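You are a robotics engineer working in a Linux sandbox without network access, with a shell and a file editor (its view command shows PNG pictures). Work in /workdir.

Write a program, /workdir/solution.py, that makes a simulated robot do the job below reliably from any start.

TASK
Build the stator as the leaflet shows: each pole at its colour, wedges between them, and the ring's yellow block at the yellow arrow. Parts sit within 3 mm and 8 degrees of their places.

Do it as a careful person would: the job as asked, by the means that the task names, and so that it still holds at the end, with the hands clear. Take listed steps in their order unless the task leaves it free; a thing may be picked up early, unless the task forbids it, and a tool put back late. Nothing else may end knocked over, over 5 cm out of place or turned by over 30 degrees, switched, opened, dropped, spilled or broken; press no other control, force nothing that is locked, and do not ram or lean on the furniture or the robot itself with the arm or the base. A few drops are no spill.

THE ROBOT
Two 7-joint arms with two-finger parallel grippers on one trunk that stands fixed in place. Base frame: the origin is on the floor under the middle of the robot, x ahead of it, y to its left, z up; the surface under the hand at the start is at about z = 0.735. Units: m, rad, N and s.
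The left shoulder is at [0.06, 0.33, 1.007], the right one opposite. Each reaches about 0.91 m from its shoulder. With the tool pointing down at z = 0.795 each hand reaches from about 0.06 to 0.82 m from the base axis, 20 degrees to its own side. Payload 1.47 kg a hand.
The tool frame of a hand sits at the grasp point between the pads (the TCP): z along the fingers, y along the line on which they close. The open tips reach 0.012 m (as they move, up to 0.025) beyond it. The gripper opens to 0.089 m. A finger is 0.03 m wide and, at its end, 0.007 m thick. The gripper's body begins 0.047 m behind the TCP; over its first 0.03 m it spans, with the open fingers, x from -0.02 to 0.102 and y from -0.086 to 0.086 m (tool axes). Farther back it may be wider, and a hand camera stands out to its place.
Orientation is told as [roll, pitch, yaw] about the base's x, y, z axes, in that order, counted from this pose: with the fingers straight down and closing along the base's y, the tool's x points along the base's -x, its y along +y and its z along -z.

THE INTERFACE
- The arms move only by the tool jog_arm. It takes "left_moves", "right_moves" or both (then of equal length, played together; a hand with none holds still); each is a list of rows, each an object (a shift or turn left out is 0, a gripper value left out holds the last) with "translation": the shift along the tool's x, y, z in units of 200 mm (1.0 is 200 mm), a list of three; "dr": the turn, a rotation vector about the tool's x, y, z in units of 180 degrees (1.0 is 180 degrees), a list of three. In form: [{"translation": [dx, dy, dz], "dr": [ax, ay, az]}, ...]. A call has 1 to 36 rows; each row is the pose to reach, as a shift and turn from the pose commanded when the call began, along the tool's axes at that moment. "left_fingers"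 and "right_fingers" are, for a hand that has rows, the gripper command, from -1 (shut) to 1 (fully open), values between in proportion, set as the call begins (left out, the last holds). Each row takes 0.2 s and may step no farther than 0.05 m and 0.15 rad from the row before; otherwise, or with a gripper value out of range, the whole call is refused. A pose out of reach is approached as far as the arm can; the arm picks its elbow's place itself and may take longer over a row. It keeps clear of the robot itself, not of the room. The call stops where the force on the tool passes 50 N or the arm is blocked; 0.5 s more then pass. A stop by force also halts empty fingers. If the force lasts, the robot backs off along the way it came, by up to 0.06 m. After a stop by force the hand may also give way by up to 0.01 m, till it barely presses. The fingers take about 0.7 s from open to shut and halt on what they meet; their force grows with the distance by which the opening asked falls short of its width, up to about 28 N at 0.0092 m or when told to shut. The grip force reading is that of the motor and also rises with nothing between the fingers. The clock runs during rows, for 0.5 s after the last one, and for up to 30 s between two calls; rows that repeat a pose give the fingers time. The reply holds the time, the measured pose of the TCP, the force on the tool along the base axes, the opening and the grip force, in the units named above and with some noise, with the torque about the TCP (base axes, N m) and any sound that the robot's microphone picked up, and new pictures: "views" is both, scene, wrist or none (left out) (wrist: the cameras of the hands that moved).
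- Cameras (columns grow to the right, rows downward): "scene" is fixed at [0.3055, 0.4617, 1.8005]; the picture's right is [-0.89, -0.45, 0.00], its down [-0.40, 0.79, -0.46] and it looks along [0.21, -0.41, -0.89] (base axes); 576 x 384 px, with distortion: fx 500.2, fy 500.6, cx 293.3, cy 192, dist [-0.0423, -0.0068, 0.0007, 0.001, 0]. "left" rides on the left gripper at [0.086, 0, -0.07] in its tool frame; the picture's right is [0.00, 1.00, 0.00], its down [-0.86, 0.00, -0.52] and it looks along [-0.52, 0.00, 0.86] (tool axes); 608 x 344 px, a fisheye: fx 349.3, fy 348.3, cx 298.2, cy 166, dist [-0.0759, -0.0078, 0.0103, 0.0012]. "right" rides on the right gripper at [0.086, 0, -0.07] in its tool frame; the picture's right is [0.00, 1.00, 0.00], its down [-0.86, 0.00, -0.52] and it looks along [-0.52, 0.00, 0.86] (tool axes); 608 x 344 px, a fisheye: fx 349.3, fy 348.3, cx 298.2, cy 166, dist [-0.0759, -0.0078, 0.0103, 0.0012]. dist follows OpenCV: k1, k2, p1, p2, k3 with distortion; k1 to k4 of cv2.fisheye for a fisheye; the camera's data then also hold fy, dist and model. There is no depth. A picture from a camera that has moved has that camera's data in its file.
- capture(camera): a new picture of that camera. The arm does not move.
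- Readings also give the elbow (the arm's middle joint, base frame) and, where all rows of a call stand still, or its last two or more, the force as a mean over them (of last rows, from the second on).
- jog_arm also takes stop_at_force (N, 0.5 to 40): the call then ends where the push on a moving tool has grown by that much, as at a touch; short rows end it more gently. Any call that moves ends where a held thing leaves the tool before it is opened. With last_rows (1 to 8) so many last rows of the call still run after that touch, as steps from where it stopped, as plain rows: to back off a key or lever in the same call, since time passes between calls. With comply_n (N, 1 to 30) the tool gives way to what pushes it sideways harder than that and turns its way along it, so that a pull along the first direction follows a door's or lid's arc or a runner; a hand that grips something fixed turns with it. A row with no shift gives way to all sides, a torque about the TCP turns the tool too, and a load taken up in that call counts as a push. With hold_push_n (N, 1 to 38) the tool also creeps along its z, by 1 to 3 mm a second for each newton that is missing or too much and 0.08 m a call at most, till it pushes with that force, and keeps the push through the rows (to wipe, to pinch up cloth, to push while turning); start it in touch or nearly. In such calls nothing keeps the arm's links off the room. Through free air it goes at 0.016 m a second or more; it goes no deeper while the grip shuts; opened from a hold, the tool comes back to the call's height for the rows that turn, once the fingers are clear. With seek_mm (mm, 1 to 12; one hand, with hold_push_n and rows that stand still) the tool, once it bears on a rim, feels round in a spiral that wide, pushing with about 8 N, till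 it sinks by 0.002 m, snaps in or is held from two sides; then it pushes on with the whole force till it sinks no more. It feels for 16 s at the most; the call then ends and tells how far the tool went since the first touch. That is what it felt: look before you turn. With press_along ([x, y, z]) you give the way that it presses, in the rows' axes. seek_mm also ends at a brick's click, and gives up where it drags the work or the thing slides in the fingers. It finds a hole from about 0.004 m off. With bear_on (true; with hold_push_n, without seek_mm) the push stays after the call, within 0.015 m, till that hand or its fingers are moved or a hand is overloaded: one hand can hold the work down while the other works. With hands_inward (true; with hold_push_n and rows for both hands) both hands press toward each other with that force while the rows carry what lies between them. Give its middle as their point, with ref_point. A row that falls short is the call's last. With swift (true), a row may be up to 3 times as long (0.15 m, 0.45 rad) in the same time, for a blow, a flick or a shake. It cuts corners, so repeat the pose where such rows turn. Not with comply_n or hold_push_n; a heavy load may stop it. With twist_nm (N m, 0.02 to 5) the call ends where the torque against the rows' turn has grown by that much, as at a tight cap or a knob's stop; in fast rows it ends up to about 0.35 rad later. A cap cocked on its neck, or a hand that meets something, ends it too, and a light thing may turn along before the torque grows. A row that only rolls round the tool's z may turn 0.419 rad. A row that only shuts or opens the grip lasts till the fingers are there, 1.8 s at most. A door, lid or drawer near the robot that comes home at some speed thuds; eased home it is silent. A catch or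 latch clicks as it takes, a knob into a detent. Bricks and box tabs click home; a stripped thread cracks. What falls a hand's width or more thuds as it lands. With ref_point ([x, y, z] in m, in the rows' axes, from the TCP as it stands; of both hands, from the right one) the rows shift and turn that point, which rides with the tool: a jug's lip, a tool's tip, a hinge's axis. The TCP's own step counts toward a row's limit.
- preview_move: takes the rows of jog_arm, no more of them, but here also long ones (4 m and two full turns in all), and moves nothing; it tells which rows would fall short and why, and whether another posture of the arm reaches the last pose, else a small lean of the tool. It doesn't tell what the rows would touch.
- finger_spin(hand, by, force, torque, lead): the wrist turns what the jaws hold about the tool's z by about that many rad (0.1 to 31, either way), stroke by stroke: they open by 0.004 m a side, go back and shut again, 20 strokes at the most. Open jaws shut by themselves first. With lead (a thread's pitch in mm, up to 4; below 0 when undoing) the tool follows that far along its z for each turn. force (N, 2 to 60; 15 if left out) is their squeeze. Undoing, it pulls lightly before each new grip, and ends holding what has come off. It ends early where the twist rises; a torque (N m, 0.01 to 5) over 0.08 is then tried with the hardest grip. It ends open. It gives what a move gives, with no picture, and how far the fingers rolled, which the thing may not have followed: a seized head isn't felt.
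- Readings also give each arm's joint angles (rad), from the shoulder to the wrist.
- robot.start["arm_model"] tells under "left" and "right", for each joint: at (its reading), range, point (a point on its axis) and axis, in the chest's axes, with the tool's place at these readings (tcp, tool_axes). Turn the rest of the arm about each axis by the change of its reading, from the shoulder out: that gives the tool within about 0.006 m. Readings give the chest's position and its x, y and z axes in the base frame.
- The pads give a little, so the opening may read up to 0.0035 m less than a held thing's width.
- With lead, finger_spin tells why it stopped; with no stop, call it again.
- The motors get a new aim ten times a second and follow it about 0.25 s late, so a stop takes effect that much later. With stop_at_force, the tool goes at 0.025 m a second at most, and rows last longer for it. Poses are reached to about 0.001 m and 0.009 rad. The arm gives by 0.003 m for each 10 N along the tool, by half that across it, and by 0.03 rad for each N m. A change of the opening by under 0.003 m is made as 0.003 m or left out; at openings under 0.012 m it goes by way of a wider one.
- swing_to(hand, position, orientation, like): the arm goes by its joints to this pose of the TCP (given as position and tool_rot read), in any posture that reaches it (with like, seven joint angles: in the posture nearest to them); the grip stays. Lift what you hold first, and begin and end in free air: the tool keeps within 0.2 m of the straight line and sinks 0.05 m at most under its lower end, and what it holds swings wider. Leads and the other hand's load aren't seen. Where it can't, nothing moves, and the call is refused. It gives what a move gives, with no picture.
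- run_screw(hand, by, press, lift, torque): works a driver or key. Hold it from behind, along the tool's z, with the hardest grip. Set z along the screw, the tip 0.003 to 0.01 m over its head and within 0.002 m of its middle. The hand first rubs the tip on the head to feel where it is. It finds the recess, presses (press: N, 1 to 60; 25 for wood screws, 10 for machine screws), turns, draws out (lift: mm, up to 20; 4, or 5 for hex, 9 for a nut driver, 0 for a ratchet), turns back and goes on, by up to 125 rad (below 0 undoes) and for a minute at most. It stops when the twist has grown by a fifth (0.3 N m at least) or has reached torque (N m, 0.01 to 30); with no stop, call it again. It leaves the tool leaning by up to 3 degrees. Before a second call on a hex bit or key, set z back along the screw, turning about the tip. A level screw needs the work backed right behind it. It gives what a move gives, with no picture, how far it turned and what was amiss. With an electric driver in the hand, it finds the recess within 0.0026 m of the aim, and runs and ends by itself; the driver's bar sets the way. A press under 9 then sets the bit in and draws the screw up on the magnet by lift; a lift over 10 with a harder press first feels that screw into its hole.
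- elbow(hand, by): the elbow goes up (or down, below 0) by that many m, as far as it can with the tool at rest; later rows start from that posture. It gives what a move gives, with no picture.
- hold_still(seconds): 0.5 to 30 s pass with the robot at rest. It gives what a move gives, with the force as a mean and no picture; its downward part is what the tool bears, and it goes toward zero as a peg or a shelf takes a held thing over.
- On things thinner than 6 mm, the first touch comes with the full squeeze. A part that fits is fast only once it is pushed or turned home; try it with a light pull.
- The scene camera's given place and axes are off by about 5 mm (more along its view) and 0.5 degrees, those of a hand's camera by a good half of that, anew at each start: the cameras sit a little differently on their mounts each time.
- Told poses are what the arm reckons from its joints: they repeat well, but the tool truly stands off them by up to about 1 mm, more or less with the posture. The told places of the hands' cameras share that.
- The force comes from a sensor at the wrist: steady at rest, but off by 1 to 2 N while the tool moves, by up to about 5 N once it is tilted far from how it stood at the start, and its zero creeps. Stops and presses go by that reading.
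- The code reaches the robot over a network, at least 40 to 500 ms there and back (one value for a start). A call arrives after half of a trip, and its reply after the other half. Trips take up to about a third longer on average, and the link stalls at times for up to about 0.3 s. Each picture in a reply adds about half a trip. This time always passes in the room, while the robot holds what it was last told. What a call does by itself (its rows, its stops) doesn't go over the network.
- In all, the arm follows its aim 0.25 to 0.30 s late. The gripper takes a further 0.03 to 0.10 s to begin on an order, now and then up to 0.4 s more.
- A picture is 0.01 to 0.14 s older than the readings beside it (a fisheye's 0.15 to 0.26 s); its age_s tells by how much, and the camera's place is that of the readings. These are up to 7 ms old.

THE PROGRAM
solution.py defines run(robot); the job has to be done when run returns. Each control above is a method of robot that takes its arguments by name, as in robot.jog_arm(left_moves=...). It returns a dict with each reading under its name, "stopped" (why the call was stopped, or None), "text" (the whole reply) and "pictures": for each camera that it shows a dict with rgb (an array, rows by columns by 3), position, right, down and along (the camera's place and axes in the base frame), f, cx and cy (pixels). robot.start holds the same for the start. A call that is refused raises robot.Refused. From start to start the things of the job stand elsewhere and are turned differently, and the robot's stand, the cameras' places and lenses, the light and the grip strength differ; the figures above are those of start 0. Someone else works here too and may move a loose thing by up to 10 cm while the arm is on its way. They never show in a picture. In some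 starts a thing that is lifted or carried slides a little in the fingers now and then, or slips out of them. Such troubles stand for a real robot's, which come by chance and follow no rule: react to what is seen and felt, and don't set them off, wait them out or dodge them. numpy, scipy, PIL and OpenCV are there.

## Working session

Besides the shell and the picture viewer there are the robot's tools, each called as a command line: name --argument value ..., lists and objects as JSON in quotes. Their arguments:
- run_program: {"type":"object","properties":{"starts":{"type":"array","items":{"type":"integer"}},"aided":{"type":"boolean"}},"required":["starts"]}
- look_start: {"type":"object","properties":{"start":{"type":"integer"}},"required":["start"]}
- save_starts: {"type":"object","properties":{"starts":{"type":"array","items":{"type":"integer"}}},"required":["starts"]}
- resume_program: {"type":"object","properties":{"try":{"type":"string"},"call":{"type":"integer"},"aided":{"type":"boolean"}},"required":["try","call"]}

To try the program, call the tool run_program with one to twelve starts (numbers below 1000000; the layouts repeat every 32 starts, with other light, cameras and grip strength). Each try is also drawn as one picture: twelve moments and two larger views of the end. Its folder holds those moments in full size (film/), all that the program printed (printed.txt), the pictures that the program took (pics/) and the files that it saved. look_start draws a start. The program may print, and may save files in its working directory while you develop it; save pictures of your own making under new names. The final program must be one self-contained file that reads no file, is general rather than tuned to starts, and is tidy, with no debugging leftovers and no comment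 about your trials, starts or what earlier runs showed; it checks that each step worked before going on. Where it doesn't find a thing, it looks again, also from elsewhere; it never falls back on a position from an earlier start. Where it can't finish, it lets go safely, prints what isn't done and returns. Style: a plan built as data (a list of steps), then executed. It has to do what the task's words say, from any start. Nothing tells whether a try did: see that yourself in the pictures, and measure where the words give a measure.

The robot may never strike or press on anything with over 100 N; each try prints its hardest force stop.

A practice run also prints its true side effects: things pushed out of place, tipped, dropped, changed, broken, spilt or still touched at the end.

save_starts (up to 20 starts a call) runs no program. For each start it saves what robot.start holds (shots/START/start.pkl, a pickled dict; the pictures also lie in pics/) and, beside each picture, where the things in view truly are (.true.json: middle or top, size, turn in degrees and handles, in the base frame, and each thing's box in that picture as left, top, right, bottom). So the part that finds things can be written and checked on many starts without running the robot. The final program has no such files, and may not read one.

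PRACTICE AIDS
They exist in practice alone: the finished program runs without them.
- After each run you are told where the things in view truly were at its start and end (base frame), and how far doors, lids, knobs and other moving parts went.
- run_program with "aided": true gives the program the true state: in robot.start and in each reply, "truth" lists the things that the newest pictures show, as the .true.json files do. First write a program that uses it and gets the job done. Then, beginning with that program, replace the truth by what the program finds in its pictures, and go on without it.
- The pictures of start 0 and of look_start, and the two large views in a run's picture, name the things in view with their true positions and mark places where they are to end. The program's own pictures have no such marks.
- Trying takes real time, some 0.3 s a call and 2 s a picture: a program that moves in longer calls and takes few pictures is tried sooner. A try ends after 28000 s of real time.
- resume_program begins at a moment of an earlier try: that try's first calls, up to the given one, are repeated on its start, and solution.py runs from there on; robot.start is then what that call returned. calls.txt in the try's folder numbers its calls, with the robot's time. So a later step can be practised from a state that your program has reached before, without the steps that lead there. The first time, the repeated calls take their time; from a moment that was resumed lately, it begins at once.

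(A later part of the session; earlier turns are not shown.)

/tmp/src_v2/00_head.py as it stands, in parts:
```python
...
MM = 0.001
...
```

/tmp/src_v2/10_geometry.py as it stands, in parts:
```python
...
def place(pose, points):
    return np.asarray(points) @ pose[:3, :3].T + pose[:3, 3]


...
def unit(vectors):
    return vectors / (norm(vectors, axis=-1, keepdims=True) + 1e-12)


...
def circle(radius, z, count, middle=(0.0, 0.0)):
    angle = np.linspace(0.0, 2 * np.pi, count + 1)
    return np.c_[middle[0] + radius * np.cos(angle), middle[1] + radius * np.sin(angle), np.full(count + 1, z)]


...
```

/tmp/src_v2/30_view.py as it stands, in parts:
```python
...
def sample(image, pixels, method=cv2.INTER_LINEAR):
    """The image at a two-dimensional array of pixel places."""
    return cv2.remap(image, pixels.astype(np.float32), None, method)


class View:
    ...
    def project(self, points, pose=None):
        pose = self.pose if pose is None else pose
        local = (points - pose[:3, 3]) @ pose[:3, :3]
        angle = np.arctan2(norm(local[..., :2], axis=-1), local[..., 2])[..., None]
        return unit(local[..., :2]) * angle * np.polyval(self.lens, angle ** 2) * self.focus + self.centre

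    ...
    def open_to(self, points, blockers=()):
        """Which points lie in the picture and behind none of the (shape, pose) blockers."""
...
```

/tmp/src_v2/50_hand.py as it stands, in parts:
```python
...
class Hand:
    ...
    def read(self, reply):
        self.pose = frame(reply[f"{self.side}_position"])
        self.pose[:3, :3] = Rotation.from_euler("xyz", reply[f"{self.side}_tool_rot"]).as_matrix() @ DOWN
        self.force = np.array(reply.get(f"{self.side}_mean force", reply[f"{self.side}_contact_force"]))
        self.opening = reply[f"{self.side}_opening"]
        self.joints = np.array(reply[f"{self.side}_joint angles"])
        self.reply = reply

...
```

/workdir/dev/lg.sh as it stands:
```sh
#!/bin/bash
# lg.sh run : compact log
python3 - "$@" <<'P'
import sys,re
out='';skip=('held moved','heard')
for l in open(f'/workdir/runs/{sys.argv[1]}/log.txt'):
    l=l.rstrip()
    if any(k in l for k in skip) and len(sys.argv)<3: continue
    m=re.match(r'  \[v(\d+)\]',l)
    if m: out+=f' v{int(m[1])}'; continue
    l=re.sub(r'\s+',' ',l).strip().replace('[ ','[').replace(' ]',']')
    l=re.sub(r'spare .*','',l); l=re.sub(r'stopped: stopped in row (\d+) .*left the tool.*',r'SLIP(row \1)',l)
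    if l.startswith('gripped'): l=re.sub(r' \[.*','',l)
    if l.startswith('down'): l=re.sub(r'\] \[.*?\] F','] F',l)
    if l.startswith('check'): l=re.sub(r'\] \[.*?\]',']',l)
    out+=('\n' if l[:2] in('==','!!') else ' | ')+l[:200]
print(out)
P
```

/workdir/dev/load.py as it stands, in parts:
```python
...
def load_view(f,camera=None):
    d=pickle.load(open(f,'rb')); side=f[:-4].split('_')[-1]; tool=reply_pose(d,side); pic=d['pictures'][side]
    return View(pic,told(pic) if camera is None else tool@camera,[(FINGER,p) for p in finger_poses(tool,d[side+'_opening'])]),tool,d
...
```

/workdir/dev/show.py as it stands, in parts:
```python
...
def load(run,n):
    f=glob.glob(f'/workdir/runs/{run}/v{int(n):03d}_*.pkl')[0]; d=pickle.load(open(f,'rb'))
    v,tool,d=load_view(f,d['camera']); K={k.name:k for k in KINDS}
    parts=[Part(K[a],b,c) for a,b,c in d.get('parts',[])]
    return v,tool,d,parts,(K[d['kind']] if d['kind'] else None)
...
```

run_program --starts '[102,107,108,110,111,113,114,115,119,125,126,127]'

```text
start 102: the program ran to its end; ended at 472 s after 238 calls; force stops 0; side effects: none; picture: runs/013_start102/film.png
truly, at the start (base frame, m): red wound pole middle [0.618, 0.065, 0.784], turned -90.0 degrees; green slot wedge middle [0.587, -0.25, 0.78], turned -90.0 degrees; white wound pole middle [0.707, 0.141, 0.784], turned 0.0 degrees; green slot wedge middle [0.587, -0.312, 0.78], turned -90.0 degrees; blue wound pole middle [0.626, 0.122, 0.784], turned -168.0 degrees; green slot wedge middle [0.587, -0.374, 0.78], turned -90.0 degrees; red wound pole middle [0.808, 0.052, 0.784], turned 137.0 degrees; green slot wedge middle [0.652, -0.25, 0.78], turned -90.0 degrees; white wound pole middle [0.797, 0.141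, 0.784], turned 0.0 degrees; green slot wedge middle [0.652, -0.312, 0.78], turned -90.0 degrees; blue wound pole middle [0.723, 0.061, 0.784], turned -167.0 degrees; green slot wedge middle [0.652, -0.374, 0.78], turned -90.0 degrees; connection ring middle [0.772, -0.315, 0.767], turned -90.0 degrees; stator yoke middle [0.702, -0.1, 0.775], turned -90.0 degrees; stator kit board middle [0.702, -0.1, 0.757], turned -90.0 degrees
truly, at the end (base frame, m): red wound pole middle [0.744, -0.075, 0.796], turned -60.0 degrees; green slot wedge middle [0.727, -0.143, 0.792], turned -149.0 degrees; white wound pole middle [0.702, -0.149, 0.796], turned -180.0 degrees; green slot wedge middle [0.652, -0.1, 0.792], turned 89.0 degrees; blue wound pole middle [0.66, -0.076, 0.796], turned 60.0 degrees; green slot wedge middle [0.678, -0.057, 0.792], turned 30.0 degrees; red wound pole middle [0.66, -0.125, 0.796], turned 120.0 degrees; green slot wedge middle [0.752, -0.1, 0.792], turned -92.0 degrees; white wound pole middle [0.702, -0.052, 0.796], turned 0.0 degrees; green slot wedge middle [0.678, -0.143, 0.792], turned 150.0 degrees; blue wound pole middle [0.744, -0.124, 0.796], turned -121.0 degrees; green slot wedge middle [0.727, -0.057, 0.792], turned -31.0 degrees; connection ring middle [0.703, -0.1, 0.835], turned -90.0 degrees
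seat wedge 6: the wedge isn't where it was thought to be
seat wedge 6: the wedge isn't where it was thought to be
The stator is built.

start 107: the program ran to its end; ended at 435 s after 224 calls; force stops 0; side effects: none; picture: runs/013_start107/film.png
truly, at the start (base frame, m): red wound pole middle [0.568, 0.265, 0.784], turned -90.0 degrees; green slot wedge middle [0.537, -0.05, 0.78], turned -90.0 degrees; white wound pole middle [0.657, 0.341, 0.784], turned 0.0 degrees; green slot wedge middle [0.537, -0.112, 0.78], turned -90.0 degrees; blue wound pole middle [0.566, 0.34, 0.784], turned 90.0 degrees; green slot wedge middle [0.537, -0.174, 0.78], turned -90.0 degrees; red wound pole middle [0.748, 0.265, 0.784], turned -90.0 degrees; green slot wedge middle [0.602, -0.05, 0.78], turned -90.0 degrees; white wound pole middle [0.767, 0.351, 0.784], turned -155.0 degrees; green slot wedge middle [0.602, -0.112, 0.78], turned -90.0 degrees; blue wound pole middle [0.656, 0.265, 0.784], turned 90.0 degrees; green slot wedge middle [0.602, -0.174, 0.78], turned -90.0 degrees; connection ring middle [0.722, -0.115, 0.767], turned -90.0 degrees; stator yoke middle [0.652, 0.1, 0.775], turned -90.0 degrees; stator kit board middle [0.652, 0.1, 0.757], turned -90.0 degrees
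truly, at the end (base frame, m): red wound pole middle [0.611, 0.076, 0.796], turned 120.0 degrees; green slot wedge middle [0.603, 0.1, 0.792], turned 90.0 degrees; white wound pole middle [0.652, 0.149, 0.796], turned 0.0 degrees; green slot wedge middle [0.628, 0.143, 0.792], turned 30.0 degrees; blue wound pole middle [0.694, 0.075, 0.796], turned -120.0 degrees; green slot wedge middle [0.677, 0.057, 0.792], turned -150.0 degrees; red wound pole middle [0.694, 0.124, 0.796], turned -60.0 degrees; green slot wedge middle [0.677, 0.143, 0.792], turned -30.0 degrees; white wound pole middle [0.652, 0.051, 0.796], turned -180.0 degrees; green slot wedge middle [0.702, 0.1, 0.792], turned -90.0 degrees; blue wound pole middle [0.61, 0.124, 0.796], turned 60.0 degrees; green slot wedge middle [0.628, 0.057, 0.792], turned 150.0 degrees; connection ring middle [0.652, 0.1, 0.835], turned -90.0 degrees
seat wedge 4: the left hand didn't get there (out of reach)
The stator is built.

start 108: the program ran to its end; ended at 431 s after 221 calls; force stops 0; side effects: none; picture: runs/013_start108/film.png
truly, at the start (base frame, m): red wound pole middle [0.518, 0.165, 0.784], turned -90.0 degrees; green slot wedge middle [0.487, -0.15, 0.78], turned -90.0 degrees; white wound pole middle [0.607, 0.242, 0.784], turned 0.0 degrees; green slot wedge middle [0.487, -0.212, 0.78], turned -90.0 degrees; blue wound pole middle [0.515, 0.24, 0.784], turned 90.0 degrees; green slot wedge middle [0.487, -0.274, 0.78], turned -90.0 degrees; red wound pole middle [0.698, 0.165, 0.784], turned -90.0 degrees; green slot wedge middle [0.552, -0.15, 0.78], turned -90.0 degrees; white wound pole middle [0.703, 0.248, 0.784], turned 50.0 degrees; green slot wedge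 middle [0.552, -0.212, 0.78], turned -90.0 degrees; blue wound pole middle [0.605, 0.165, 0.784], turned 90.0 degrees; green slot wedge middle [0.552, -0.274, 0.78], turned -90.0 degrees; connection ring middle [0.672, -0.215, 0.767], turned -90.0 degrees; stator yoke middle [0.602, 0.0, 0.775], turned -90.0 degrees; stator kit board middle [0.602, 0.0, 0.757], turned -90.0 degrees
truly, at the end (base frame, m): red wound pole middle [0.56, -0.024, 0.796], turned 120.0 degrees; green slot wedge middle [0.626, 0.043, 0.792], turned -31.0 degrees; white wound pole middle [0.602, -0.048, 0.796], turned -180.0 degrees; green slot wedge middle [0.553, 0.0, 0.792], turned 89.0 degrees; blue wound pole middle [0.644, -0.024, 0.796], turned -120.0 degrees; green slot wedge middle [0.577, 0.043, 0.792], turned 30.0 degrees; red wound pole middle [0.644, 0.025, 0.796], turned -60.0 degrees; green slot wedge middle [0.652, 0.0, 0.792], turned -90.0 degrees; white wound pole middle [0.602, 0.049, 0.796], turned 0.0 degrees; green slot wedge middle [0.577, -0.043, 0.792], turned 150.0 degrees; blue wound pole middle [0.56, 0.025, 0.796], turned 60.0 degrees; green slot wedge middle [0.627, -0.043, 0.792], turned -150.0 degrees; connection ring middle [0.603, 0.001, 0.835], turned -90.0 degrees
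The stator is built.

start 110: the program ran to its end; ended at 393 s after 220 calls; force stops 0; side effects: none; picture: runs/013_start110/film.png
truly, at the start (base frame, m): red wound pole middle [0.526, 0.181, 0.784], turned 92.0 degrees; green slot wedge middle [0.487, -0.15, 0.78], turned -90.0 degrees; white wound pole middle [0.607, 0.242, 0.784], turned 0.0 degrees; green slot wedge middle [0.487, -0.212, 0.78], turned -90.0 degrees; blue wound pole middle [0.515, 0.24, 0.784], turned 90.0 degrees; green slot wedge middle [0.487, -0.274, 0.78], turned -90.0 degrees; red wound pole middle [0.698, 0.165, 0.784], turned -90.0 degrees; green slot wedge middle [0.552, -0.15, 0.78], turned -90.0 degrees; white wound pole middle [0.715, 0.236, 0.784], turned 40.0 degrees; green slot wedge middle [0.552, -0.212, 0.78], turned -90.0 degrees; blue wound pole middle [0.614, 0.176, 0.784], turned 163.0 degrees; green slot wedge middle [0.552, -0.274, 0.78], turned -90.0 degrees; connection ring middle [0.672, -0.215, 0.767], turned -90.0 degrees; stator yoke middle [0.602, 0.0, 0.775], turned -90.0 degrees; stator kit board middle [0.602, 0.0, 0.757], turned -90.0 degrees
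truly, at the end (base frame, m): red wound pole middle [0.56, -0.024, 0.796], turned 120.0 degrees; green slot wedge middle [0.627, 0.043, 0.792], turned -30.0 degrees; white wound pole middle [0.602, -0.048, 0.796], turned -180.0 degrees; green slot wedge middle [0.553, 0.0, 0.792], turned 90.0 degrees; blue wound pole middle [0.56, 0.024, 0.796], turned 60.0 degrees; green slot wedge middle [0.577, 0.043, 0.792], turned 30.0 degrees; red wound pole middle [0.644, 0.025, 0.796], turned -60.0 degrees; green slot wedge middle [0.652, 0.0, 0.792], turned -90.0 degrees; white wound pole middle [0.602, 0.049, 0.796], turned 0.0 degrees; green slot wedge middle [0.627, -0.042, 0.792], turned -150.0 degrees; blue wound pole middle [0.644, -0.024, 0.796], turned -120.0 degrees; green slot wedge middle [0.577, -0.043, 0.792], turned 150.0 degrees; connection ring middle [0.603, 0.001, 0.835], turned -90.0 degrees
The stator is built.

start 111: the program ran to its end; ended at 427 s after 242 calls; force stops 0; side effects: none; picture: runs/013_start111/film.png
truly, at the start (base frame, m): red wound pole middle [0.568, 0.149, 0.784], turned 56.0 degrees; green slot wedge middle [0.537, -0.15, 0.78], turned -90.0 degrees; white wound pole middle [0.657, 0.242, 0.784], turned 0.0 degrees; green slot wedge middle [0.537, -0.212, 0.78], turned -90.0 degrees; blue wound pole middle [0.565, 0.24, 0.784], turned 90.0 degrees; green slot wedge middle [0.537, -0.274, 0.78], turned -90.0 degrees; red wound pole middle [0.748, 0.165, 0.784], turned -90.0 degrees; green slot wedge middle [0.602, -0.15, 0.78], turned -90.0 degrees; white wound pole middle [0.728, 0.231, 0.784], turned 47.0 degrees; green slot wedge middle [0.602, -0.212, 0.78], turned -90.0 degrees; blue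 wound pole middle [0.655, 0.165, 0.784], turned 90.0 degrees; green slot wedge middle [0.602, -0.274, 0.78], turned -90.0 degrees; connection ring middle [0.722, -0.215, 0.767], turned -90.0 degrees; stator yoke middle [0.652, 0.0, 0.775], turned -90.0 degrees; stator kit board middle [0.652, 0.0, 0.757], turned -90.0 degrees
truly, at the end (base frame, m): red wound pole middle [0.61, -0.024, 0.796], turned 120.0 degrees; green slot wedge middle [0.677, 0.043, 0.792], turned -30.0 degrees; white wound pole middle [0.652, -0.049, 0.796], turned -180.0 degrees; green slot wedge middle [0.626, -0.043, 0.792], turned 150.0 degrees; blue wound pole middle [0.694, -0.024, 0.796], turned -120.0 degrees; green slot wedge middle [0.602, 0.0, 0.792], turned 90.0 degrees; red wound pole middle [0.694, 0.024, 0.796], turned -60.0 degrees; green slot wedge middle [0.702, 0.0, 0.792], turned -90.0 degrees; white wound pole middle [0.652, 0.049, 0.796], turned 0.0 degrees; green slot wedge middle [0.676, -0.042, 0.792], turned -150.0 degrees; blue wound pole middle [0.61, 0.025, 0.796], turned 60.0 degrees; green slot wedge middle [0.626, 0.044, 0.792], turned 30.0 degrees; connection ring middle [0.652, 0.0, 0.835], turned -90.0 degrees
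The stator is built.

start 113: the program ran to its end; ended at 463 s after 213 calls; force stops 0; side effects: none; picture: runs/013_start113/film.png
truly, at the start (base frame, m): red wound pole middle [0.518, 0.165, 0.784], turned -90.0 degrees; green slot wedge middle [0.487, -0.15, 0.78], turned -90.0 degrees; white wound pole middle [0.607, 0.242, 0.784], turned 0.0 degrees; green slot wedge middle [0.487, -0.212, 0.78], turned -90.0 degrees; blue wound pole middle [0.514, 0.219, 0.784], turned -145.0 degrees; green slot wedge middle [0.487, -0.274, 0.78], turned -90.0 degrees; red wound pole middle [0.705, 0.148, 0.784], turned 162.0 degrees; green slot wedge middle [0.552, -0.15, 0.78], turned -90.0 degrees; white wound pole middle [0.697, 0.242, 0.784], turned 0.0 degrees; green slot wedge middle [0.552, -0.212, 0.78], turned -90.0 degrees; blue wound pole middle [0.605, 0.165, 0.784], turned 90.0 degrees; green slot wedge middle [0.552, -0.274, 0.78], turned -90.0 degrees; connection ring middle [0.672, -0.215, 0.767], turned -90.0 degrees; stator yoke middle [0.602, 0.0, 0.775], turned -90.0 degrees; stator kit board middle [0.602, 0.0, 0.757], turned -90.0 degrees
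truly, at the end (base frame, m): red wound pole middle [0.644, 0.025, 0.796], turned -61.0 degrees; green slot wedge middle [0.627, 0.044, 0.792], turned -30.0 degrees; white wound pole middle [0.602, 0.049, 0.796], turned 0.0 degrees; green slot wedge middle [0.578, 0.044, 0.792], turned 30.0 degrees; blue wound pole middle [0.644, -0.024, 0.796], turned -120.0 degrees; green slot wedge middle [0.626, -0.043, 0.792], turned -149.0 degrees; red wound pole middle [0.56, -0.024, 0.796], turned 120.0 degrees; green slot wedge middle [0.652, 0.0, 0.792], turned -90.0 degrees; white wound pole middle [0.602, -0.048, 0.796], turned -180.0 degrees; green slot wedge middle [0.577, -0.042, 0.792], turned 150.0 degrees; blue wound pole middle [0.56, 0.024, 0.796], turned 60.0 degrees; green slot wedge middle [0.553, 0.0, 0.792], turned 90.0 degrees; connection ring middle [0.603, 0.001, 0.835], turned -90.0 degrees
The stator is built.

start 114: the program ran to its end; ended at 519 s after 237 calls; force stops 0; side effects: none; picture: runs/013_start114/film.png
truly, at the start (base frame, m): red wound pole middle [0.618, 0.115, 0.784], turned -90.0 degrees; green slot wedge middle [0.587, -0.2, 0.78], turned -90.0 degrees; white wound pole middle [0.707, 0.192, 0.784], turned 0.0 degrees; green slot wedge middle [0.587, -0.262, 0.78], turned -90.0 degrees; blue wound pole middle [0.615, 0.19, 0.784], turned 90.0 degrees; green slot wedge middle [0.587, -0.324, 0.78], turned -90.0 degrees; red wound pole middle [0.803, 0.098, 0.784], turned 152.0 degrees; green slot wedge middle [0.652, -0.2, 0.78], turned -90.0 degrees; white wound pole middle [0.813, 0.186, 0.784], turned 68.0 degrees; green slot wedge middle [0.652, -0.262, 0.78], turned -90.0 degrees; blue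 wound pole middle [0.721, 0.102, 0.784], turned -170.0 degrees; green slot wedge middle [0.652, -0.324, 0.78], turned -90.0 degrees; connection ring middle [0.772, -0.265, 0.767], turned -90.0 degrees
truly, at the end (base frame, m): red wound pole middle [0.744, -0.025, 0.796], turned -60.0 degrees; green slot wedge middle [0.727, -0.007, 0.792], turned -30.0 degrees; white wound pole middle [0.702, -0.098, 0.796], turned 180.0 degrees; green slot wedge middle [0.727, -0.093, 0.792], turned -150.0 degrees; blue wound pole middle [0.66, -0.026, 0.796], turned 61.0 degrees; green slot wedge middle [0.677, -0.007, 0.792], turned 30.0 degrees; red wound pole middle [0.66, -0.074, 0.796], turned 120.0 degrees; green slot wedge middle [0.752, -0.05, 0.792], turned -90.0 degrees; white wound pole middle [0.702, -0.002, 0.796], turned 0.0 degrees; green slot wedge middle [0.677, -0.092, 0.792], turned 150.0 degrees; blue wound pole middle [0.744, -0.074, 0.796], turned -120.0 degrees; green slot wedge middle [0.652, -0.05, 0.792], turned 90.0 degrees; connection ring middle [0.702, -0.049, 0.835], turned -90.0 degrees
seat wedge 5: the wedge slipped out of the fingers
The stator is built.

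start 115: the program ran to its end; ended at 462 s after 251 calls; force stops 0; side effects: none; picture: runs/013_start115/film.png
truly, at the start (base frame, m): red wound pole middle [0.55, 0.179, 0.784], turned -30.0 degrees; green slot wedge middle [0.537, -0.15, 0.78], turned -90.0 degrees; white wound pole middle [0.657, 0.242, 0.784], turned 0.0 degrees; green slot wedge middle [0.537, -0.212, 0.78], turned -90.0 degrees; blue wound pole middle [0.565, 0.24, 0.784], turned 90.0 degrees; green slot wedge middle [0.537, -0.274, 0.78], turned -90.0 degrees; red wound pole middle [0.748, 0.165, 0.784], turned -90.0 degrees; green slot wedge middle [0.602, -0.15, 0.78], turned -90.0 degrees; white wound pole middle [0.747, 0.242, 0.784], turned 0.0 degrees; green slot wedge middle [0.602, -0.212, 0.78], turned -90.0 degrees; blue wound pole middle [0.655, 0.165, 0.784], turned 90.0 degrees; green slot wedge middle [0.602, -0.274, 0.78], turned -90.0 degrees; connection ring middle [0.722, -0.215, 0.767], turned -90.0 degrees
truly, at the end (base frame, m): red wound pole middle [0.61, -0.024, 0.796], turned 120.0 degrees; green slot wedge middle [0.677, 0.043, 0.792], turned -30.0 degrees; white wound pole middle [0.652, -0.048, 0.796], turned -179.0 degrees; green slot wedge middle [0.603, 0.0, 0.792], turned 90.0 degrees; blue wound pole middle [0.694, -0.024, 0.796], turned -121.0 degrees; green slot wedge middle [0.627, 0.043, 0.792], turned 30.0 degrees; red wound pole middle [0.694, 0.025, 0.796], turned -60.0 degrees; green slot wedge middle [0.702, 0.0, 0.792], turned -92.0 degrees; white wound pole middle [0.652, 0.049, 0.796], turned 1.0 degrees; green slot wedge middle [0.676, -0.043, 0.792], turned -149.0 degrees; blue wound pole middle [0.61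, 0.024, 0.796], turned 60.0 degrees; green slot wedge middle [0.627, -0.043, 0.792], turned 150.0 degrees; connection ring middle [0.652, 0.0, 0.835], turned -90.0 degrees
seat blue pole 1: the blue pole slipped out of the fingers
The stator is built.

start 119: the program ran to its end; ended at 422 s after 237 calls; force stops 0; side effects: none; picture: runs/013_start119/film.png
truly, at the start (base frame, m): red wound pole middle [0.568, 0.065, 0.784], turned -90.0 degrees; green slot wedge middle [0.537, -0.25, 0.78], turned -90.0 degrees; white wound pole middle [0.674, 0.134, 0.784], turned -73.0 degrees; green slot wedge middle [0.537, -0.312, 0.78], turned -90.0 degrees; blue wound pole middle [0.565, 0.14, 0.784], turned 90.0 degrees; green slot wedge middle [0.537, -0.374, 0.78], turned -90.0 degrees; red wound pole middle [0.748, 0.065, 0.784], turned -90.0 degrees; green slot wedge middle [0.602, -0.25, 0.78], turned -90.0 degrees; white wound pole middle [0.747, 0.142, 0.784], turned 0.0 degrees; green slot wedge middle [0.602, -0.312, 0.78], turned -90.0 degrees; blue wound pole middle [0.655, 0.065, 0.784], turned 90.0 degrees; green slot wedge middle [0.602, -0.374, 0.78], turned -90.0 degrees; connection ring middle [0.722, -0.315, 0.767], turned -90.0 degrees; stator yoke middle [0.652, -0.1, 0.775], turned -90.0 degrees; stator kit board middle [0.652, -0.1, 0.757], turned -90.0 degrees
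truly, at the end (base frame, m): red wound pole middle [0.61, -0.124, 0.796], turned 120.0 degrees; green slot wedge middle [0.627, -0.057, 0.792], turned 30.0 degrees; white wound pole middle [0.652, -0.148, 0.796], turned 180.0 degrees; green slot wedge middle [0.677, -0.056, 0.792], turned -30.0 degrees; blue wound pole middle [0.694, -0.124, 0.796], turned -120.0 degrees; green slot wedge middle [0.627, -0.144, 0.792], turned 150.0 degrees; red wound pole middle [0.694, -0.075, 0.796], turned -60.0 degrees; green slot wedge middle [0.702, -0.099, 0.792], turned -91.0 degrees; white wound pole middle [0.652, -0.051, 0.796], turned 0.0 degrees; green slot wedge middle [0.677, -0.143, 0.792], turned -150.0 degrees; blue wound pole middle [0.61, -0.075, 0.796], turned 60.0 degrees; green slot wedge middle [0.602, -0.1, 0.792], turned 90.0 degrees; connection ring middle [0.652, -0.099, 0.835], turned -90.0 degrees
seat wedge 5: the right hand didn't get there (out of reach)
The stator is built.

start 125: the program ran to its end; ended at 398 s after 227 calls; force stops 0; side effects: none; picture: runs/013_start125/film.png
truly, at the start (base frame, m): red wound pole middle [0.618, 0.115, 0.784], turned -90.0 degrees; green slot wedge middle [0.587, -0.2, 0.78], turned -90.0 degrees; white wound pole middle [0.707, 0.192, 0.784], turned 0.0 degrees; green slot wedge middle [0.587, -0.262, 0.78], turned -90.0 degrees; blue wound pole middle [0.615, 0.19, 0.784], turned 90.0 degrees; green slot wedge middle [0.587, -0.324, 0.78], turned -90.0 degrees; red wound pole middle [0.808, 0.104, 0.784], turned 176.0 degrees; green slot wedge middle [0.652, -0.2, 0.78], turned -90.0 degrees; white wound pole middle [0.804, 0.178, 0.784], turned -164.0 degrees;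 green slot wedge middle [0.652, -0.262, 0.78], turned -90.0 degrees; blue wound pole middle [0.722, 0.101, 0.784], turned -169.0 degrees; green slot wedge middle [0.652, -0.324, 0.78], turned -90.0 degrees; connection ring middle [0.772, -0.265, 0.767], turned -90.0 degrees
truly, at the end (base frame, m): red wound pole middle [0.744, -0.025, 0.796], turned -60.0 degrees; green slot wedge middle [0.727, -0.007, 0.792], turned -30.0 degrees; white wound pole middle [0.702, -0.001, 0.796], turned 0.0 degrees; green slot wedge middle [0.726, -0.092, 0.792], turned -150.0 degrees; blue wound pole middle [0.66, -0.026, 0.796], turned 60.0 degrees; green slot wedge middle [0.677, -0.007, 0.792], turned 30.0 degrees; red wound pole middle [0.66, -0.074, 0.796], turned 120.0 degrees; green slot wedge middle [0.752, -0.049, 0.792], turned -91.0 degrees; white wound pole middle [0.702, -0.098, 0.796], turned -180.0 degrees; green slot wedge middle [0.677, -0.093, 0.792], turned 150.0 degrees; blue wound pole middle [0.744, -0.073, 0.796], turned -120.0 degrees; green slot wedge middle [0.653, -0.05, 0.792], turned 90.0 degrees; connection ring middle [0.702, -0.049, 0.835], turned -90.0 degrees
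The stator is built.

start 126: the program ran to its end; ended at 574 s after 295 calls; force stops 0; side effects: none; picture: runs/013_start126/film.png
truly, at the start (base frame, m): red wound pole middle [0.6, 0.101, 0.784], turned 24.0 degrees; green slot wedge middle [0.587, -0.2, 0.78], turned -90.0 degrees; white wound pole middle [0.707, 0.192, 0.784], turned 0.0 degrees; green slot wedge middle [0.587, -0.262, 0.78], turned -90.0 degrees; blue wound pole middle [0.615, 0.19, 0.784], turned 90.0 degrees; green slot wedge middle [0.587, -0.324, 0.78], turned -90.0 degrees; red wound pole middle [0.798, 0.115, 0.784], turned -90.0 degrees; green slot wedge middle [0.652, -0.2, 0.78], turned -90.0 degrees; white wound pole middle [0.797, 0.192, 0.784], turned 0.0 degrees; green slot wedge middle [0.652, -0.262, 0.78], turned -90.0 degrees; blue wound pole middle [0.705, 0.115, 0.784], turned 90.0 degrees; green slot wedge middle [0.652, -0.324, 0.78], turned -90.0 degrees; connection ring middle [0.772, -0.265, 0.767], turned -90.0 degrees
truly, at the end (base frame, m): red wound pole middle [0.66, -0.074, 0.796], turned 120.0 degrees; green slot wedge middle [0.752, -0.05, 0.792], turned -90.0 degrees; white wound pole middle [0.702, -0.098, 0.796], turned -180.0 degrees; green slot wedge middle [0.727, -0.006, 0.792], turned -30.0 degrees; blue wound pole middle [0.744, -0.074, 0.796], turned -120.0 degrees; green slot wedge middle [0.677, -0.007, 0.792], turned 30.0 degrees; red wound pole middle [0.744, -0.026, 0.796], turned -60.0 degrees; green slot wedge middle [0.727, -0.093, 0.792], turned -150.0 degrees; white wound pole middle [0.702, -0.002, 0.796], turned -1.0 degrees; green slot wedge middle [0.677, -0.093, 0.792], turned 150.0 degrees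; blue wound pole middle [0.66, -0.026, 0.796], turned 60.0 degrees; green slot wedge middle [0.652, -0.049, 0.792], turned 90.0 degrees; connection ring middle [0.703, -0.049, 0.835], turned -90.0 degrees
seat wedge 2: the wedge slipped out of the fingers
seat wedge 5: the wedge isn't where it was thought to be
seat wedge 6: the wedge slipped out of the fingers
seat wedge 6: the wedge isn't where it was thought to be
The stator is built.

start 127: the program ran to its end; ended at 422 s after 212 calls; force stops 0; side effects: none; picture: runs/013_start127/film.png
truly, at the start (base frame, m): red wound pole middle [0.518, 0.165, 0.784], turned -90.0 degrees; green slot wedge middle [0.487, -0.15, 0.78], turned -90.0 degrees; white wound pole middle [0.607, 0.242, 0.784], turned 0.0 degrees; green slot wedge middle [0.487, -0.212, 0.78], turned -90.0 degrees; blue wound pole middle [0.533, 0.242, 0.784], turned -15.0 degrees; green slot wedge middle [0.487, -0.274, 0.78], turned -90.0 degrees; red wound pole middle [0.678, 0.155, 0.784], turned -132.0 degrees; green slot wedge middle [0.552, -0.15, 0.78], turned -90.0 degrees; white wound pole middle [0.697, 0.242, 0.784], turned 0.0 degrees; green slot wedge middle [0.552, -0.212, 0.78], turned -90.0 degrees; blue wound pole middle [0.605, 0.165, 0.784], turned 90.0 degrees; green slot wedge middle [0.552, -0.274, 0.78], turned -90.0 degrees; connection ring middle [0.672, -0.215, 0.767], turned -90.0 degrees; stator yoke middle [0.602, 0.0, 0.775], turned -90.0 degrees; stator kit board middle [0.602, 0.0, 0.757], turned -90.0 degrees
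truly, at the end (base frame, m): red wound pole middle [0.56, -0.024, 0.796], turned 120.0 degrees; green slot wedge middle [0.627, 0.043, 0.792], turned -31.0 degrees; white wound pole middle [0.602, 0.049, 0.796], turned 0.0 degrees; green slot wedge middle [0.577, 0.043, 0.792], turned 30.0 degrees; blue wound pole middle [0.644, -0.024, 0.796], turned -120.0 degrees; green slot wedge middle [0.552, 0.0, 0.792], turned 90.0 degrees; red wound pole middle [0.644, 0.024, 0.796], turned -60.0 degrees; green slot wedge middle [0.652, 0.0, 0.792], turned -90.0 degrees; white wound pole middle [0.602, -0.048, 0.796], turned 180.0 degrees; green slot wedge middle [0.578, -0.043, 0.792], turned 150.0 degrees; blue wound pole middle [0.56, 0.024, 0.796], turned 60.0 degrees; green slot wedge middle [0.627, -0.043, 0.792], turned -150.0 degrees; connection ring middle [0.603, 0.001, 0.835], turned -89.0 degrees
The stator is built.
```

```bash
cd /workdir && ls runs/013_start102 | grep -v pkl; ls runs/013_start102/film | head -20; for s in 102 107 119 126 114 115; do echo "--- $s"; dev/lg.sh 013_start$s | grep -B1 -A1 '^!!' | cut -c1-620; done
```

```text
calls.txt
film
film.png
log.txt
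pics
printed.txt
solution.py
00_0s.png
01_29s.png
02_54s.png
03_77s.png
04_100s.png
05_125s.png
06_152s.png
07_194s.png
08_243s.png
09_308s.png
10_384s.png
11_472s.png
--- 102
== wedge right 0 3.9 lean 40.05 [651.7 -250.1 779.8] tilt 0.07 gripcost 0.49 -> [751.4 -99.9 775.3] 0 v45 | sight 0.54 | stock 1 lost ['wedge'] new [('wedge', [652, -250, 780], 0)] missing [] 0.47
!! seat wedge 6: the wedge isn't where it was thought to be [652. -257.1 921.5] 400.7 v46 | stock 2 lost [] new [] missing [] 0.13
== wedge right 0 3.9 lean 40.01 [651.8 -250.1 779.7] tilt 0.02 gripcost 0.49 -> [751.4 -99.9 775.3] 0 v47 | sight 0.56 | stock 1 lost ['wedge'] new [('wedge', [652, -250, 780], 0)] missing [] 0.5
!! seat wedge 6: the wedge isn't where it was thought to be [651.9 -257.3 912.5] 411.7 v48 | stock 2 lost [] new [] missing [] 0.1
== wedge right 0 3.9 lean 39.99 [652. -249.9 779.7] tilt 0.02 gripcost 0.49 -> [751.4 -99.9 775.3] 0 v49 | sight 0.57 | gripped 16.1 15.6 v50 | in hand 0.68 | down [-0.1 0.3 15.6] F [1. 0.1 -0.1] False  v51 | check [-0.1 0.4 0.8] 0.64
--- 107
== wedge left 2 0.6 lean 30.02 [537.5 -111.6 779.8] tilt 0.09 gripcost 0.27 -> [627.5 143.1 775.3] 0 v34 | sight 0.64 | gripped 15.9 15.6 v35 | in hand 0.73 | down [-0.2 -0.3 15.9] F [-0.1 0.2 -0.] False  v36 | check [0.1 -0.4 4.7] 0.59
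!! seat wedge 4: the left hand didn't get there (out of reach) [624.9 141.8 872.7] 321.4 v37 | stock 2 lost [] new [] missing [] 0.05 v38 | check [-0.1 -0.1 -0.3] 0.6
== wedge right 5 0.4 lean 20.03 [537.1 -173.8 779.7] tilt 0.04 gripcost 0.12 -> [676.9 57.8 775.3] 0 v39 v40 v41 v42 | sight 0.7 | gripped 15.9 15.6 v43 | in hand 0.64 | down [0.3 -0.1 15.8] F [-0.2 0.3 -0.8] False  v44 | check [0.1 0.2 1.3] 0.63
--- 119
== wedge right 1 0.6 lean 29.95 [536.9 -312.2 779.5] tilt 0.05 gripcost 0.27 -> [676.8 -57.2 775.1] 0 v42 | sight 0.63 | gripped 16.1 15.6 v43 | in hand 0.69 | down [0.3 -0.2 15.7] F [-0.3 0.2 0.4] False  v44 | check [0.1 -0.4 15.7] 0.57
!! seat wedge 5: the right hand didn't get there (out of reach) [673.1 -54.6 877.8] 358.4 v45 | stock 2 lost ['wedge'] new [('wedge', [676, -56, 801], 0)] missing [] 0.81 v46 | check [0.3 -0. 1.1] 0.62
== wedge right 0 0.7 lean 29.96 [601.7 -250.6 779.4] tilt 0.04 gripcost 0.27 -> [701.4 -99.9 775.1] 0 v47 | sight 0.64 | gripped 16.1 15.6 v48 | in hand 0.73 | down [0. 0.1 15.7] F [-0.2 -0.3 0.2] False  v49 | check [0.2 0.2 1.4] 0.64
--- 126
== wedge right 4 0.4 lean 19.97 [586.8 -261.5 779.2] tilt 0.05 gripcost 0.12 -> [676.9 -92.3 774.8] 0 v35 | sight 0.61 | gripped 16.0 15.6 | SLIP(row 4)
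!! seat wedge 2: the wedge slipped out of the fingers [586.3 -262.2 923.9] 308.3 v36 | stock 2 lost [] new [('wedge', [574, -238, 755], 90)] missing [] 0.88
== wedge right 4 0.4 lean 20.09 [651.2 -261.5 779.2] tilt 0.13 gripcost 0.12 -> [676.9 -92.3 774.8] 0 v37 | sight 0.67 | gripped 16.0 15.6 v38 | in hand 0.68 | down [0.1 0.2 15.8] F [-0.1 -0.9 -0.3] False  v39 | check [0.2 -0. -0.] 0.69
--
== wedge right 0 5.0 lean 39.99 [587.4 -197.4 779.2] tilt 0.01 gripcost 0.49 -> [750.8 -49.6 774.7] 0 v46 | sight 0.58 | stock 1 lost ['wedge'] new [('wedge', [586, -198, 779], 3)] missing [] 0.62
!! seat wedge 5: the wedge isn't where it was thought to be [587. -204.4 921.6] 409.5 v47 | stock 2 lost [] new [] missing [] 0.14
== wedge right 0 5.0 lean 39.81 [586. -197.4 778.2] tilt 2.02 gripcost 0.49 -> [750.8 -49.6 774.7] 0 v48 | sight 0.66 | gripped 16.0 15.6 v49 | in hand 0.68 | down [0.6 0.4 44.5] F [-0.2 -0.4 1.4] True  v50 | in hand 0.65 | down [-0.5 -0.1 16.1] F [-1.7 -0.7 0.5] False  v51 | check [0.4 -0.3 0.6] 0.63
== wedge right None 9.4 lean 30.02 [573.8 -237. 756.] tilt 90.01 gripcost 1.27 -> [591.3 205.3 746.8] 0 v52 | sight 0.95 | gripped 18.8 21.71 | SLIP(row 4)
!! seat wedge 6: the wedge slipped out of the fingers [571. -229.3 859.6] 465.3 v53 | stock 2 lost [] new [('wedge', [572, -235, 755], 90)] missing [] 0.74
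== wedge right None 9.4 lean 30.0 [571.9 -235. 755.4] tilt 90.0 gripcost 1.27 -> [591.3 205.3 746.8] 0 v54 | sight 0.88 | gripped 18.8 21.71 v55 | in hand 0.75 | set down [0.3 0.2 0.6] [0. -0.5 1.5]
== wedge left 1 0.7 lean 29.76 [592.9 205.7 779.8] tilt 0.3 gripcost 0.27 -> [726.1 -6.9 774.7] 0 v56 | sight 0.58 | stock 1 lost ['wedge'] new [('wedge', [594, 208, 779], 0)] missing [] 0.3
!! seat wedge 6: the wedge isn't where it was thought to be [592.5 209.5 922.1] 512.1 v57 | stock 2 lost [] new [] missing [] 0.05
== wedge left 1 0.7 lean 30.07 [593.9 207.5 779.1] tilt 0.08 gripcost 0.27 -> [726.1 -6.9 774.7] 0 v58 | sight 0.71 | gripped 16.0 15.6 v59 | in hand 0.67 | down [0.6 -0.7 15.8] F [1.7 -1.8 -0.2] False  v60 | check [0.2 0.2 1.2] 0.67
--- 114
== wedge right 4 0.5 lean 0.38 [653. -261.1 779.4] tilt 0.38 gripcost 0.0 -> [678.2 -91.8 776.2] 0 v42 | sight 0.69 | gripped 15.6 15.6 | SLIP(row 4)
!! seat wedge 5: the wedge slipped out of the fingers [653. -262.1 908.9] 418.0 v43 | stock 2 lost [] new [('wedge', [654, -262, 781], 0)] missing [] 0.29
== wedge right 4 0.5 lean 0.02 [653.6 -262.1 780.6] tilt 0.02 gripcost 0.0 -> [678.2 -91.8 776.2] 0 v44 | sight 0.71 | gripped 15.6 15.6 v45 | in hand 0.63 | down [0.6 -0.3 16.] F [0.2 -0.8 -0.3] False  v46 | check [0. 0.1 1.] 0.75
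--- 115
== blue pole left 0 0.2 lean 10.14 [655.4 165.5 784.3] tilt 0.14 gripcost 0.03 -> [610. 24.5 759.3] 0 v22 | sight 0.66 | gripped 18.0 18.0 | SLIP(row 4)
!! seat blue pole 1: the blue pole slipped out of the fingers [661.6 165.1 922.3] 166.6 v23 | stock 2 lost [] new [('blue pole', [657, 164, 785], 0)] missing [] 0.4
== blue pole left 0 0.2 lean 10.0 [656.8 164.2 784.8] tilt 0.02 gripcost 0.03 -> [610. 24.5 759.3] 0 v24 | sight 0.64 | gripped 18.0 18.0 v25 | in hand 0.72 | down [-0.6 0.1 0.8] F [0.3 0.3 2.5] False  v26 | check [-0.6 -0.1 0.7] 0.55
```

```bash
cd /workdir && awk '$0 ~ /31[0-9]\.[0-9]|32[0-2]\.[0-9]/' runs/013_start107/calls.txt | cut -c1-260 | head -20; head -3 runs/013_start107/calls.txt | cut -c1-200; grep -h "check" runs/013_*/log.txt | python3 -c "
import sys,re,numpy as np
r=[[float(x) for x in re.findall(r'-?\d+\.?\d*',l)] for l in sys.stdin]
r=np.array(r);print(len(r));print(np.percentile(r,[0,1,5,50,95,99,100],axis=0).round(2))"; grep -h "sight" runs/013_*/log.txt | awk '{print $2}' | sort -n | head -12 | tr '\n' ' '; grep -h "in hand" runs/013_*/log.txt | awk '{print $3}' | sort -n | head -12 | tr '\n' ' '; grep -h "down.*True" runs/013_*/log.txt | cut -c1-110
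```

```text
156 311.3 s jog_arm
157 312.7 s jog_arm
158 313.8 s jog_arm
159 314.7 s jog_arm
160 316.6 s jog_arm
161 317.5 s jog_arm
162 319.3 s jog_arm
163 320.4 s jog_arm
164 321.4 s jog_arm
165 322.7 s jog_arm
1 3.5 s swing_to
2 7.1 s swing_to
3 8.0 s jog_arm
166
[[ -1.    -0.6   -1.1  -12.7  -13.   -21.1    0.47]
 [ -0.6   -0.44  -0.97  -9.47  -9.3  -15.12   0.52]
 [ -0.4   -0.4   -0.4   -5.25  -5.92 -10.5    0.57]
 [  0.1   -0.     0.7   -0.25   0.5   -1.35   0.66]
 [  0.48   0.4    2.5    8.68   8.2    8.28   0.75]
 [  0.93   0.6    9.98  12.1    9.95  12.01   0.78]
 [  1.2    0.9   15.7   15.3   13.8   18.4    0.85]]
0.54 0.56 0.57 0.58 0.58 0.58 0.59 0.59 0.59 0.59 0.6 0.61 0.5 0.51 0.51 0.53 0.55 0.57 0.57 0.57 0.6 0.6 0.61 0.61   down [ 0.2 -0.   1.3] [0.  5.4 1.5] F [ 0.6 -0.4  0.1] True spare 110.76 [ 0.1  0.6  0.4  1.6 -0.3  1.  -2. 
  down [-0.   0.2 -0.2] [ 2.8  2.3 -0.7] F [ 0.  -0.6  0.1] True spare 144.02 [ 0.4  0.6  0.1  1.8 -0.4  0.5  
  down [-0.1 -0.3  0.1] [ 2.4 -0.1  0.8] F [ 0.1  0.5 -1.2] True spare 168.89 [ 0.1  0.5  0.2  1.9 -0.1  0.6 -
  down [0.  0.1 0.2] [1.5 2.3 3.3] F [ 0.1 -0.3 -0.5] True spare 104.21 [ 0.3  0.6  0.3  1.5 -0.2  1.  -1.9]
  down [-0.1 -0.1 -0.1] [0.  3.1 0.5] F [-0.4  0.3 -2.7] True spare 83.22 [ 0.1  0.8  0.6  1.4 -0.3  1.  -0.8]
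  down [ 0.1 -0.6  1. ] [-0.9 -1.4  3.1] F [-0.4  1.  -0.3] True spare 103.54 [ 0.3  0.6  0.2  1.5 -0.2  1.  -
  down [ 0.1 -0.4  0.2] [-0.9 -0.1  4.4] F [ 0.3 -0.3 -1.9] True spare 169.53 [ 0.4  0.4  0.2  1.9 -0.1  0.6  
  down [ 0.1 -0.   0. ] [-2.5  0.3  0.1] F [ 0.4 -0.6  0.3] True spare 104.18 [ 0.6  0.6  0.1  1.6 -0.   1.   
  down [-0.3 -0.4  0.3] [-2.1  1.  -1.6] F [0.  0.5 0.3] True spare 125.43 [ 0.2  0.6  0.3  1.7 -0.   0.8 -1.1
  down [ 0.2 -0.4  0.3] [-2.  -1.   2.5] F [-0.1  0.4 -1.7] True spare 128.3 [ 0.4  0.5  0.2  1.7 -0.1  0.9  0
  down [ 0.  -0.  -0.2] [-0.1  3.7 -2.6] F [ 0.4  0.5 -2.4] True spare 82.08 [ 0.7  0.7 -0.1  1.4 -0.1  0.9  1
  down [ 0.  -0.4  0.2] [-3.1 -1.4  5. ] F [-0.3 -0.3 -1.5] True spare 79.76 [ 0.1  0.7  0.4  1.4 -0.1  1.  -1
  down [ 0.4 -0.5 -0.4] [-1.3 -2.7  3.2] F [ 0.1  0.4 -0.9] True spare 63.15 [ 0.1  0.9  0.6  1.3 -0.2  0.9 -1
  down [-0.2 -0.4  0.2] [-4.  -2.   2.2] F [-0.7  0.5 -2. ] True spare 126.25 [ 0.3  0.6  0.3  1.7 -0.2  0.7  
  down [ 0.   0.2 -0.3] [2.9 1.2 4.7] F [ 0.6 -1.2 -1.9] True spare 83.24 [ 0.1  0.8  0.5  1.4 -0.6  0.7  0.3]
  down [0.3 0.1 0.5] [ 4.  -0.1  0.1] F [-0.1  0.5 -0.3] True spare 61.84 [ 0.5  0.8  0.   1.3 -0.   1.1  1. ]
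  down [0.4 0.1 0. ] [ 1.9 -2.7  2.8] F [-0.2 -0.1 -0.4] True spare 142.04 [ 0.4  0.5  0.2  1.8 -0.1  0.7 -0.4
  down [-0.2 -0.1  0.3] [ 2.3 -0.6 -2.3] F [ 0.   0.  -1.9] True spare 105.87 [ 0.3  0.6  0.2  1.6 -0.2  1.  -
  down [ 0.3 -0.3  0.2] [-1.  -3.7  1.2] F [-0.6  0.  -0.4] True spare 82.9 [ 0.5  0.7  0.1  1.4 -0.1  0.8  0.
  down [-0.4 -0.2  0.3] [ 3.5  3.4 -2.5] F [-0.2  0.3 -0.1] True spare 57.87 [ 0.2  0.9  0.2  1.2  0.6  0.9 -1
  down [-0.3  0.5  0.2] [1.4 1.7 1.1] F [ 0.6  0.2 -0.5] True spare 52.65 [ 1.   1.  -0.5  1.2  0.2  0.6  0.6]
  down [0.6 0.4 1.5] [ 2.7 -3.   1.8] F [-0.2 -0.3 -0.1] True spare 64.99 [ 0.1  0.9  0.6  1.3 -0.2  0.9 -1. ]
  down [0.3 0.1 0.2] [-3.2 -2.1 -0.6] F [-0.3 -0.4 -1.6] True spare 127.25 [ 0.7  0.6 -0.4  1.7  0.3  0.9  1.2
  down [0.9 0.3 2.4] [ 0.9 -4.3  1.1] F [-1.   0.1  0.5] True spare 56.25 [-0.   1.2  0.9  1.2 -0.3  0.7 -1. ]
  down [0.  0.3 1.3] [0.4 3.  2.1] F [-0.6 -0.4 -0.3] True spare 82.33 [ 0.6  0.7 -0.4  1.4  0.1  0.9  0.8]
  down [ 0.2 -0.4  0.9] [-1.6 -2.   2.2] F [0.6 0.2 0.4] True spare 70.48 [ 0.4  0.8  0.2  1.3 -0.5  0.8  0.8]
  down [ 0.2 -0.2  0.4] [-2.8  1.2 -1.6] F [-0.3 -0.3  0. ] True spare 51.49 [ 0.7  0.9 -0.   1.2 -0.4  0.7  1
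  down [-0.4 -0.2 -0.3] [-3.3  2.6  0. ] F [ 0.1 -0.3 -1.4] True spare 60.21 [ 0.4  0.8  0.2  1.3 -0.2  0.9  0
  down [ 0.1 -0.2  0.6] [-1.4 -3.5 -0.4] F [ 0.  -0.1 -0.1] True spare 54.67 [ 0.1  0.8  0.4  1.2 -0.1  1.1 -1
  down [-0.4 -0.3 -0.1] [-1.9  0.3 -4.9] F [ 0.7 -0.3 -1.3] True spare 103.52 [ 0.5  0.7  0.1  1.5 -0.6  0.5  
  down [ 0.6  0.4 44.5] [ 2.2 -4.2  2.1] F [-0.2 -0.4  1.4] True spare 20.15 [ 0.   1.1  0.4  0.9  0.3  1.1 -1
  down [-0.1 -0.2  0.2] [-0.8 -2.4 -2.7] F [0.1 0.9 0.4] True spare 106.82 [ 0.3  0.6  0.2  1.6 -0.2  1.  -1. 
  down [0.2 0.4 1.3] [2.1 0.4 0.7] F [-0.4 -1.  -0.1] True spare 84.36 [ 0.2  0.7  0.5  1.4 -0.2  0.9 -0.9]
  down [-0.3  0.2 -1. ] [0.7 4.1 0.7] F [-1.2  0.  -0.2] True spare 82.57 [ 0.3  0.7  0.3  1.4 -0.3  0.8  0.2]
```

```bash
cd /workdir && for r in runs/0{04,05,06,07,08,09,10,11,12,13}_*; do [ -f $r/log.txt ] || continue; python3 - $r <<'P'
import sys,re
L=open(sys.argv[1]+'/log.txt').read().split('\n')
picks=sum('gripped' in l for l in L);ev=[]
for i,l in enumerate(L):
    if 'left the tool' in l:
        j=max(k for k in range(i) if 'gripped' in L[k]) if any('gripped' in x for x in L[:i]) else 0
        if any('FORCED' in x for x in L[j:i]): continue
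        m=[x for x in L[:i] if x.startswith('==')]
        src=re.findall(r'\[([^\]]*)\]',m[-1])[0] if m else ''
        n=[x for x in L[i:i+4] if x.startswith('!!')]
        at=re.findall(r'\[([^\]]*)\]',n[0])[0] if n else ''
        try:
            a=[float(x) for x in src.split()];b=[float(x) for x in at.split()]
            ev.append((m[-1].split()[1],re.findall(r'row (\d+)',l)[0],round(((a[0]-b[0])**2+(a[1]-b[1])**2)**.5),round(b[2])))
        except Exception as e: ev.append(('?',re.findall(r'row (\d+)',l)))
if picks: print(sys.argv[1][5:],picks,ev)
P
done
```

```text
010_start0 7 [('white', '4', 4, 923)]
011_start1 16 [('red', '4', 5, 915), ('wedge', '10', 87, 920)]
011_start2 14 []
011_start3 15 [('blue', '7', 177, 923)]
012_start16 26 [('white', '4', 8, 917), ('blue', '9', 251, 929), ('ring', '3', 45, 876)]
012_start23 4 []
012_start4 22 [('red', '4', 32, 872), ('red', '4', 5, 869)]
012_start5 14 []
012_start6 17 []
012_start7 30 [('red', '4', 18, 872), ('red', '4', 1, 875), ('blue', '16', 144, 929), ('wedge', '3', 13, 835), ('wedge', '3', 12, 841)]
012_start8 1 []
012_start9 2 []
013_start102 14 []
013_start107 13 []
013_start108 13 []
013_start110 13 []
013_start111 14 []
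013_start113 13 []
013_start114 15 [('wedge', '4', 1, 909)]
013_start115 15 [('blue', '4', 6, 922)]
013_start119 14 []
013_start125 13 []
013_start126 18 [('wedge', '4', 1, 924), ('wedge', '4', 8, 860)]
013_start127 13 []Traceback (most recent call last):
  File "<stdin>", line 9, in <module>
IndexError: list index out of range
```

```bash
cd /workdir && export OMP_NUM_THREADS=1 && cat dev/show.py && python3 - <<'P'
exec(open('/workdir/dev/show.py').read().split("if __name__")[0])
import glob
run='013_start108'
fs=sorted(glob.glob(f'runs/{run}/v*.pkl'))
# orthophoto of the ring's place at rail level, from views after the ring is gone or before
out=[]
for f in fs:
    d=pickle.load(open(f,'rb'))
    if d.get('yoke') is None: continue
    v,tool,d=load_view(f,d['camera'])
    c=place(d['yoke'],(0.07,-0.215,0.01))
    if unit(v.eye-c)[2]>0.9 and v.open_to(c[None])[0]: out.append((f,round(norm(v.eye-c),2),round(unit(v.eye-c)[2],2)))
print(out)
P
```

```text
exec(open('/workdir/dev/load.py').read())
import sys
def load(run,n):
    f=glob.glob(f'/workdir/runs/{run}/v{int(n):03d}_*.pkl')[0]; d=pickle.load(open(f,'rb'))
    v,tool,d=load_view(f,d['camera']); K={k.name:k for k in KINDS}
    parts=[Part(K[a],b,c) for a,b,c in d.get('parts',[])]
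    return v,tool,d,parts,(K[d['kind']] if d['kind'] else None)
if __name__=='__main__':
    run=sys.argv[1]; sc=float(sys.argv[2]); ims=[]
    for n in sys.argv[3:]:
        raw=n.endswith('r'); v,tool,d,parts,kind=load(run,n.rstrip('r'))
        items=[p.body for p in parts]
        if kind:
            pose=v.fit(kind.shape,tool@d['held'],AS_GRIPPED,(),tool@frame((0,0,.02)),WIDE); items.append((kind.shape,pose))
        if d.get('yoke') is not None: items.append((YOKE,v.fit(YOKE,d['yoke'],YOKE_PLAY,items,raised(d['yoke'],YOKE_RIM))))
        im=np.ascontiguousarray(overlay(v,[] if raw else items,sc=sc)); cv2.putText(im,n,(5,20),0,.7,(0,255,255),2); ims.append(im)
    c=max(1,int(1900//ims[0].shape[1])); c=min(c,len(ims))
    while len(ims)%c: ims.append(ims[0]*0)
    cv2.imwrite('/workdir/view/a.png',np.vstack([np.hstack(ims[i:i+c]) for i in range(0,len(ims),c)]))
[('runs/013_start108/v009_right.pkl', np.float64(0.34), np.float64(0.95)), ('runs/013_start108/v047_right.pkl', np.float64(0.25), np.float64(0.92))]
```

```bash
cd /workdir && export OMP_NUM_THREADS=1 && cat > dev/ortho.py <<'P'
# ortho.py z x0 x1 y0 y1 run:n ... : orthophoto in the yoke's frame (mm), grid 20 mm
exec(open('/workdir/dev/show.py').read().split("if __name__")[0])
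z,x0,x1,y0,y1=map(float,sys.argv[1:6]); ims=[]; sc=640/(y1-y0)
for a in sys.argv[6:]:
    run,n=a.split(':'); v,tool,d,parts,kind=load(run,n)
    X,Y=np.meshgrid(np.arange(x1,x0,-1/sc),np.arange(y1,y0,-1/sc),indexing='ij')
    P=place(d['yoke'],np.stack([X,Y,0*X+z],-1)*MM)
    im=(255*(sample(v.rgb,v.project(P),cv2.INTER_CUBIC)/255).clip(0,1)**.8).astype(np.uint8)[:,:,::-1].copy()
    for x in range(int(x0//20*20),int(x1)+1,20):
        for y in range(int(y0//20*20),int(y1)+1,20):
            cv2.circle(im,(int((y1-y)*sc),int((x1-x)*sc)),2,(0,255,255),-1)
        cv2.putText(im,str(x),(0,int((x1-x)*sc)),0,.4,(0,255,255))
    for y in range(int(y0//20*20),int(y1)+1,20): cv2.putText(im,str(y),(int((y1-y)*sc),12),0,.4,(0,255,255))
    ims.append(im)
cv2.imwrite('/workdir/view/a.png',np.hstack(ims))
P
python3 dev/ortho.py 10 -20 160 -310 -120 013_start108:9 013_start108:47
```

```text
(no output)
```

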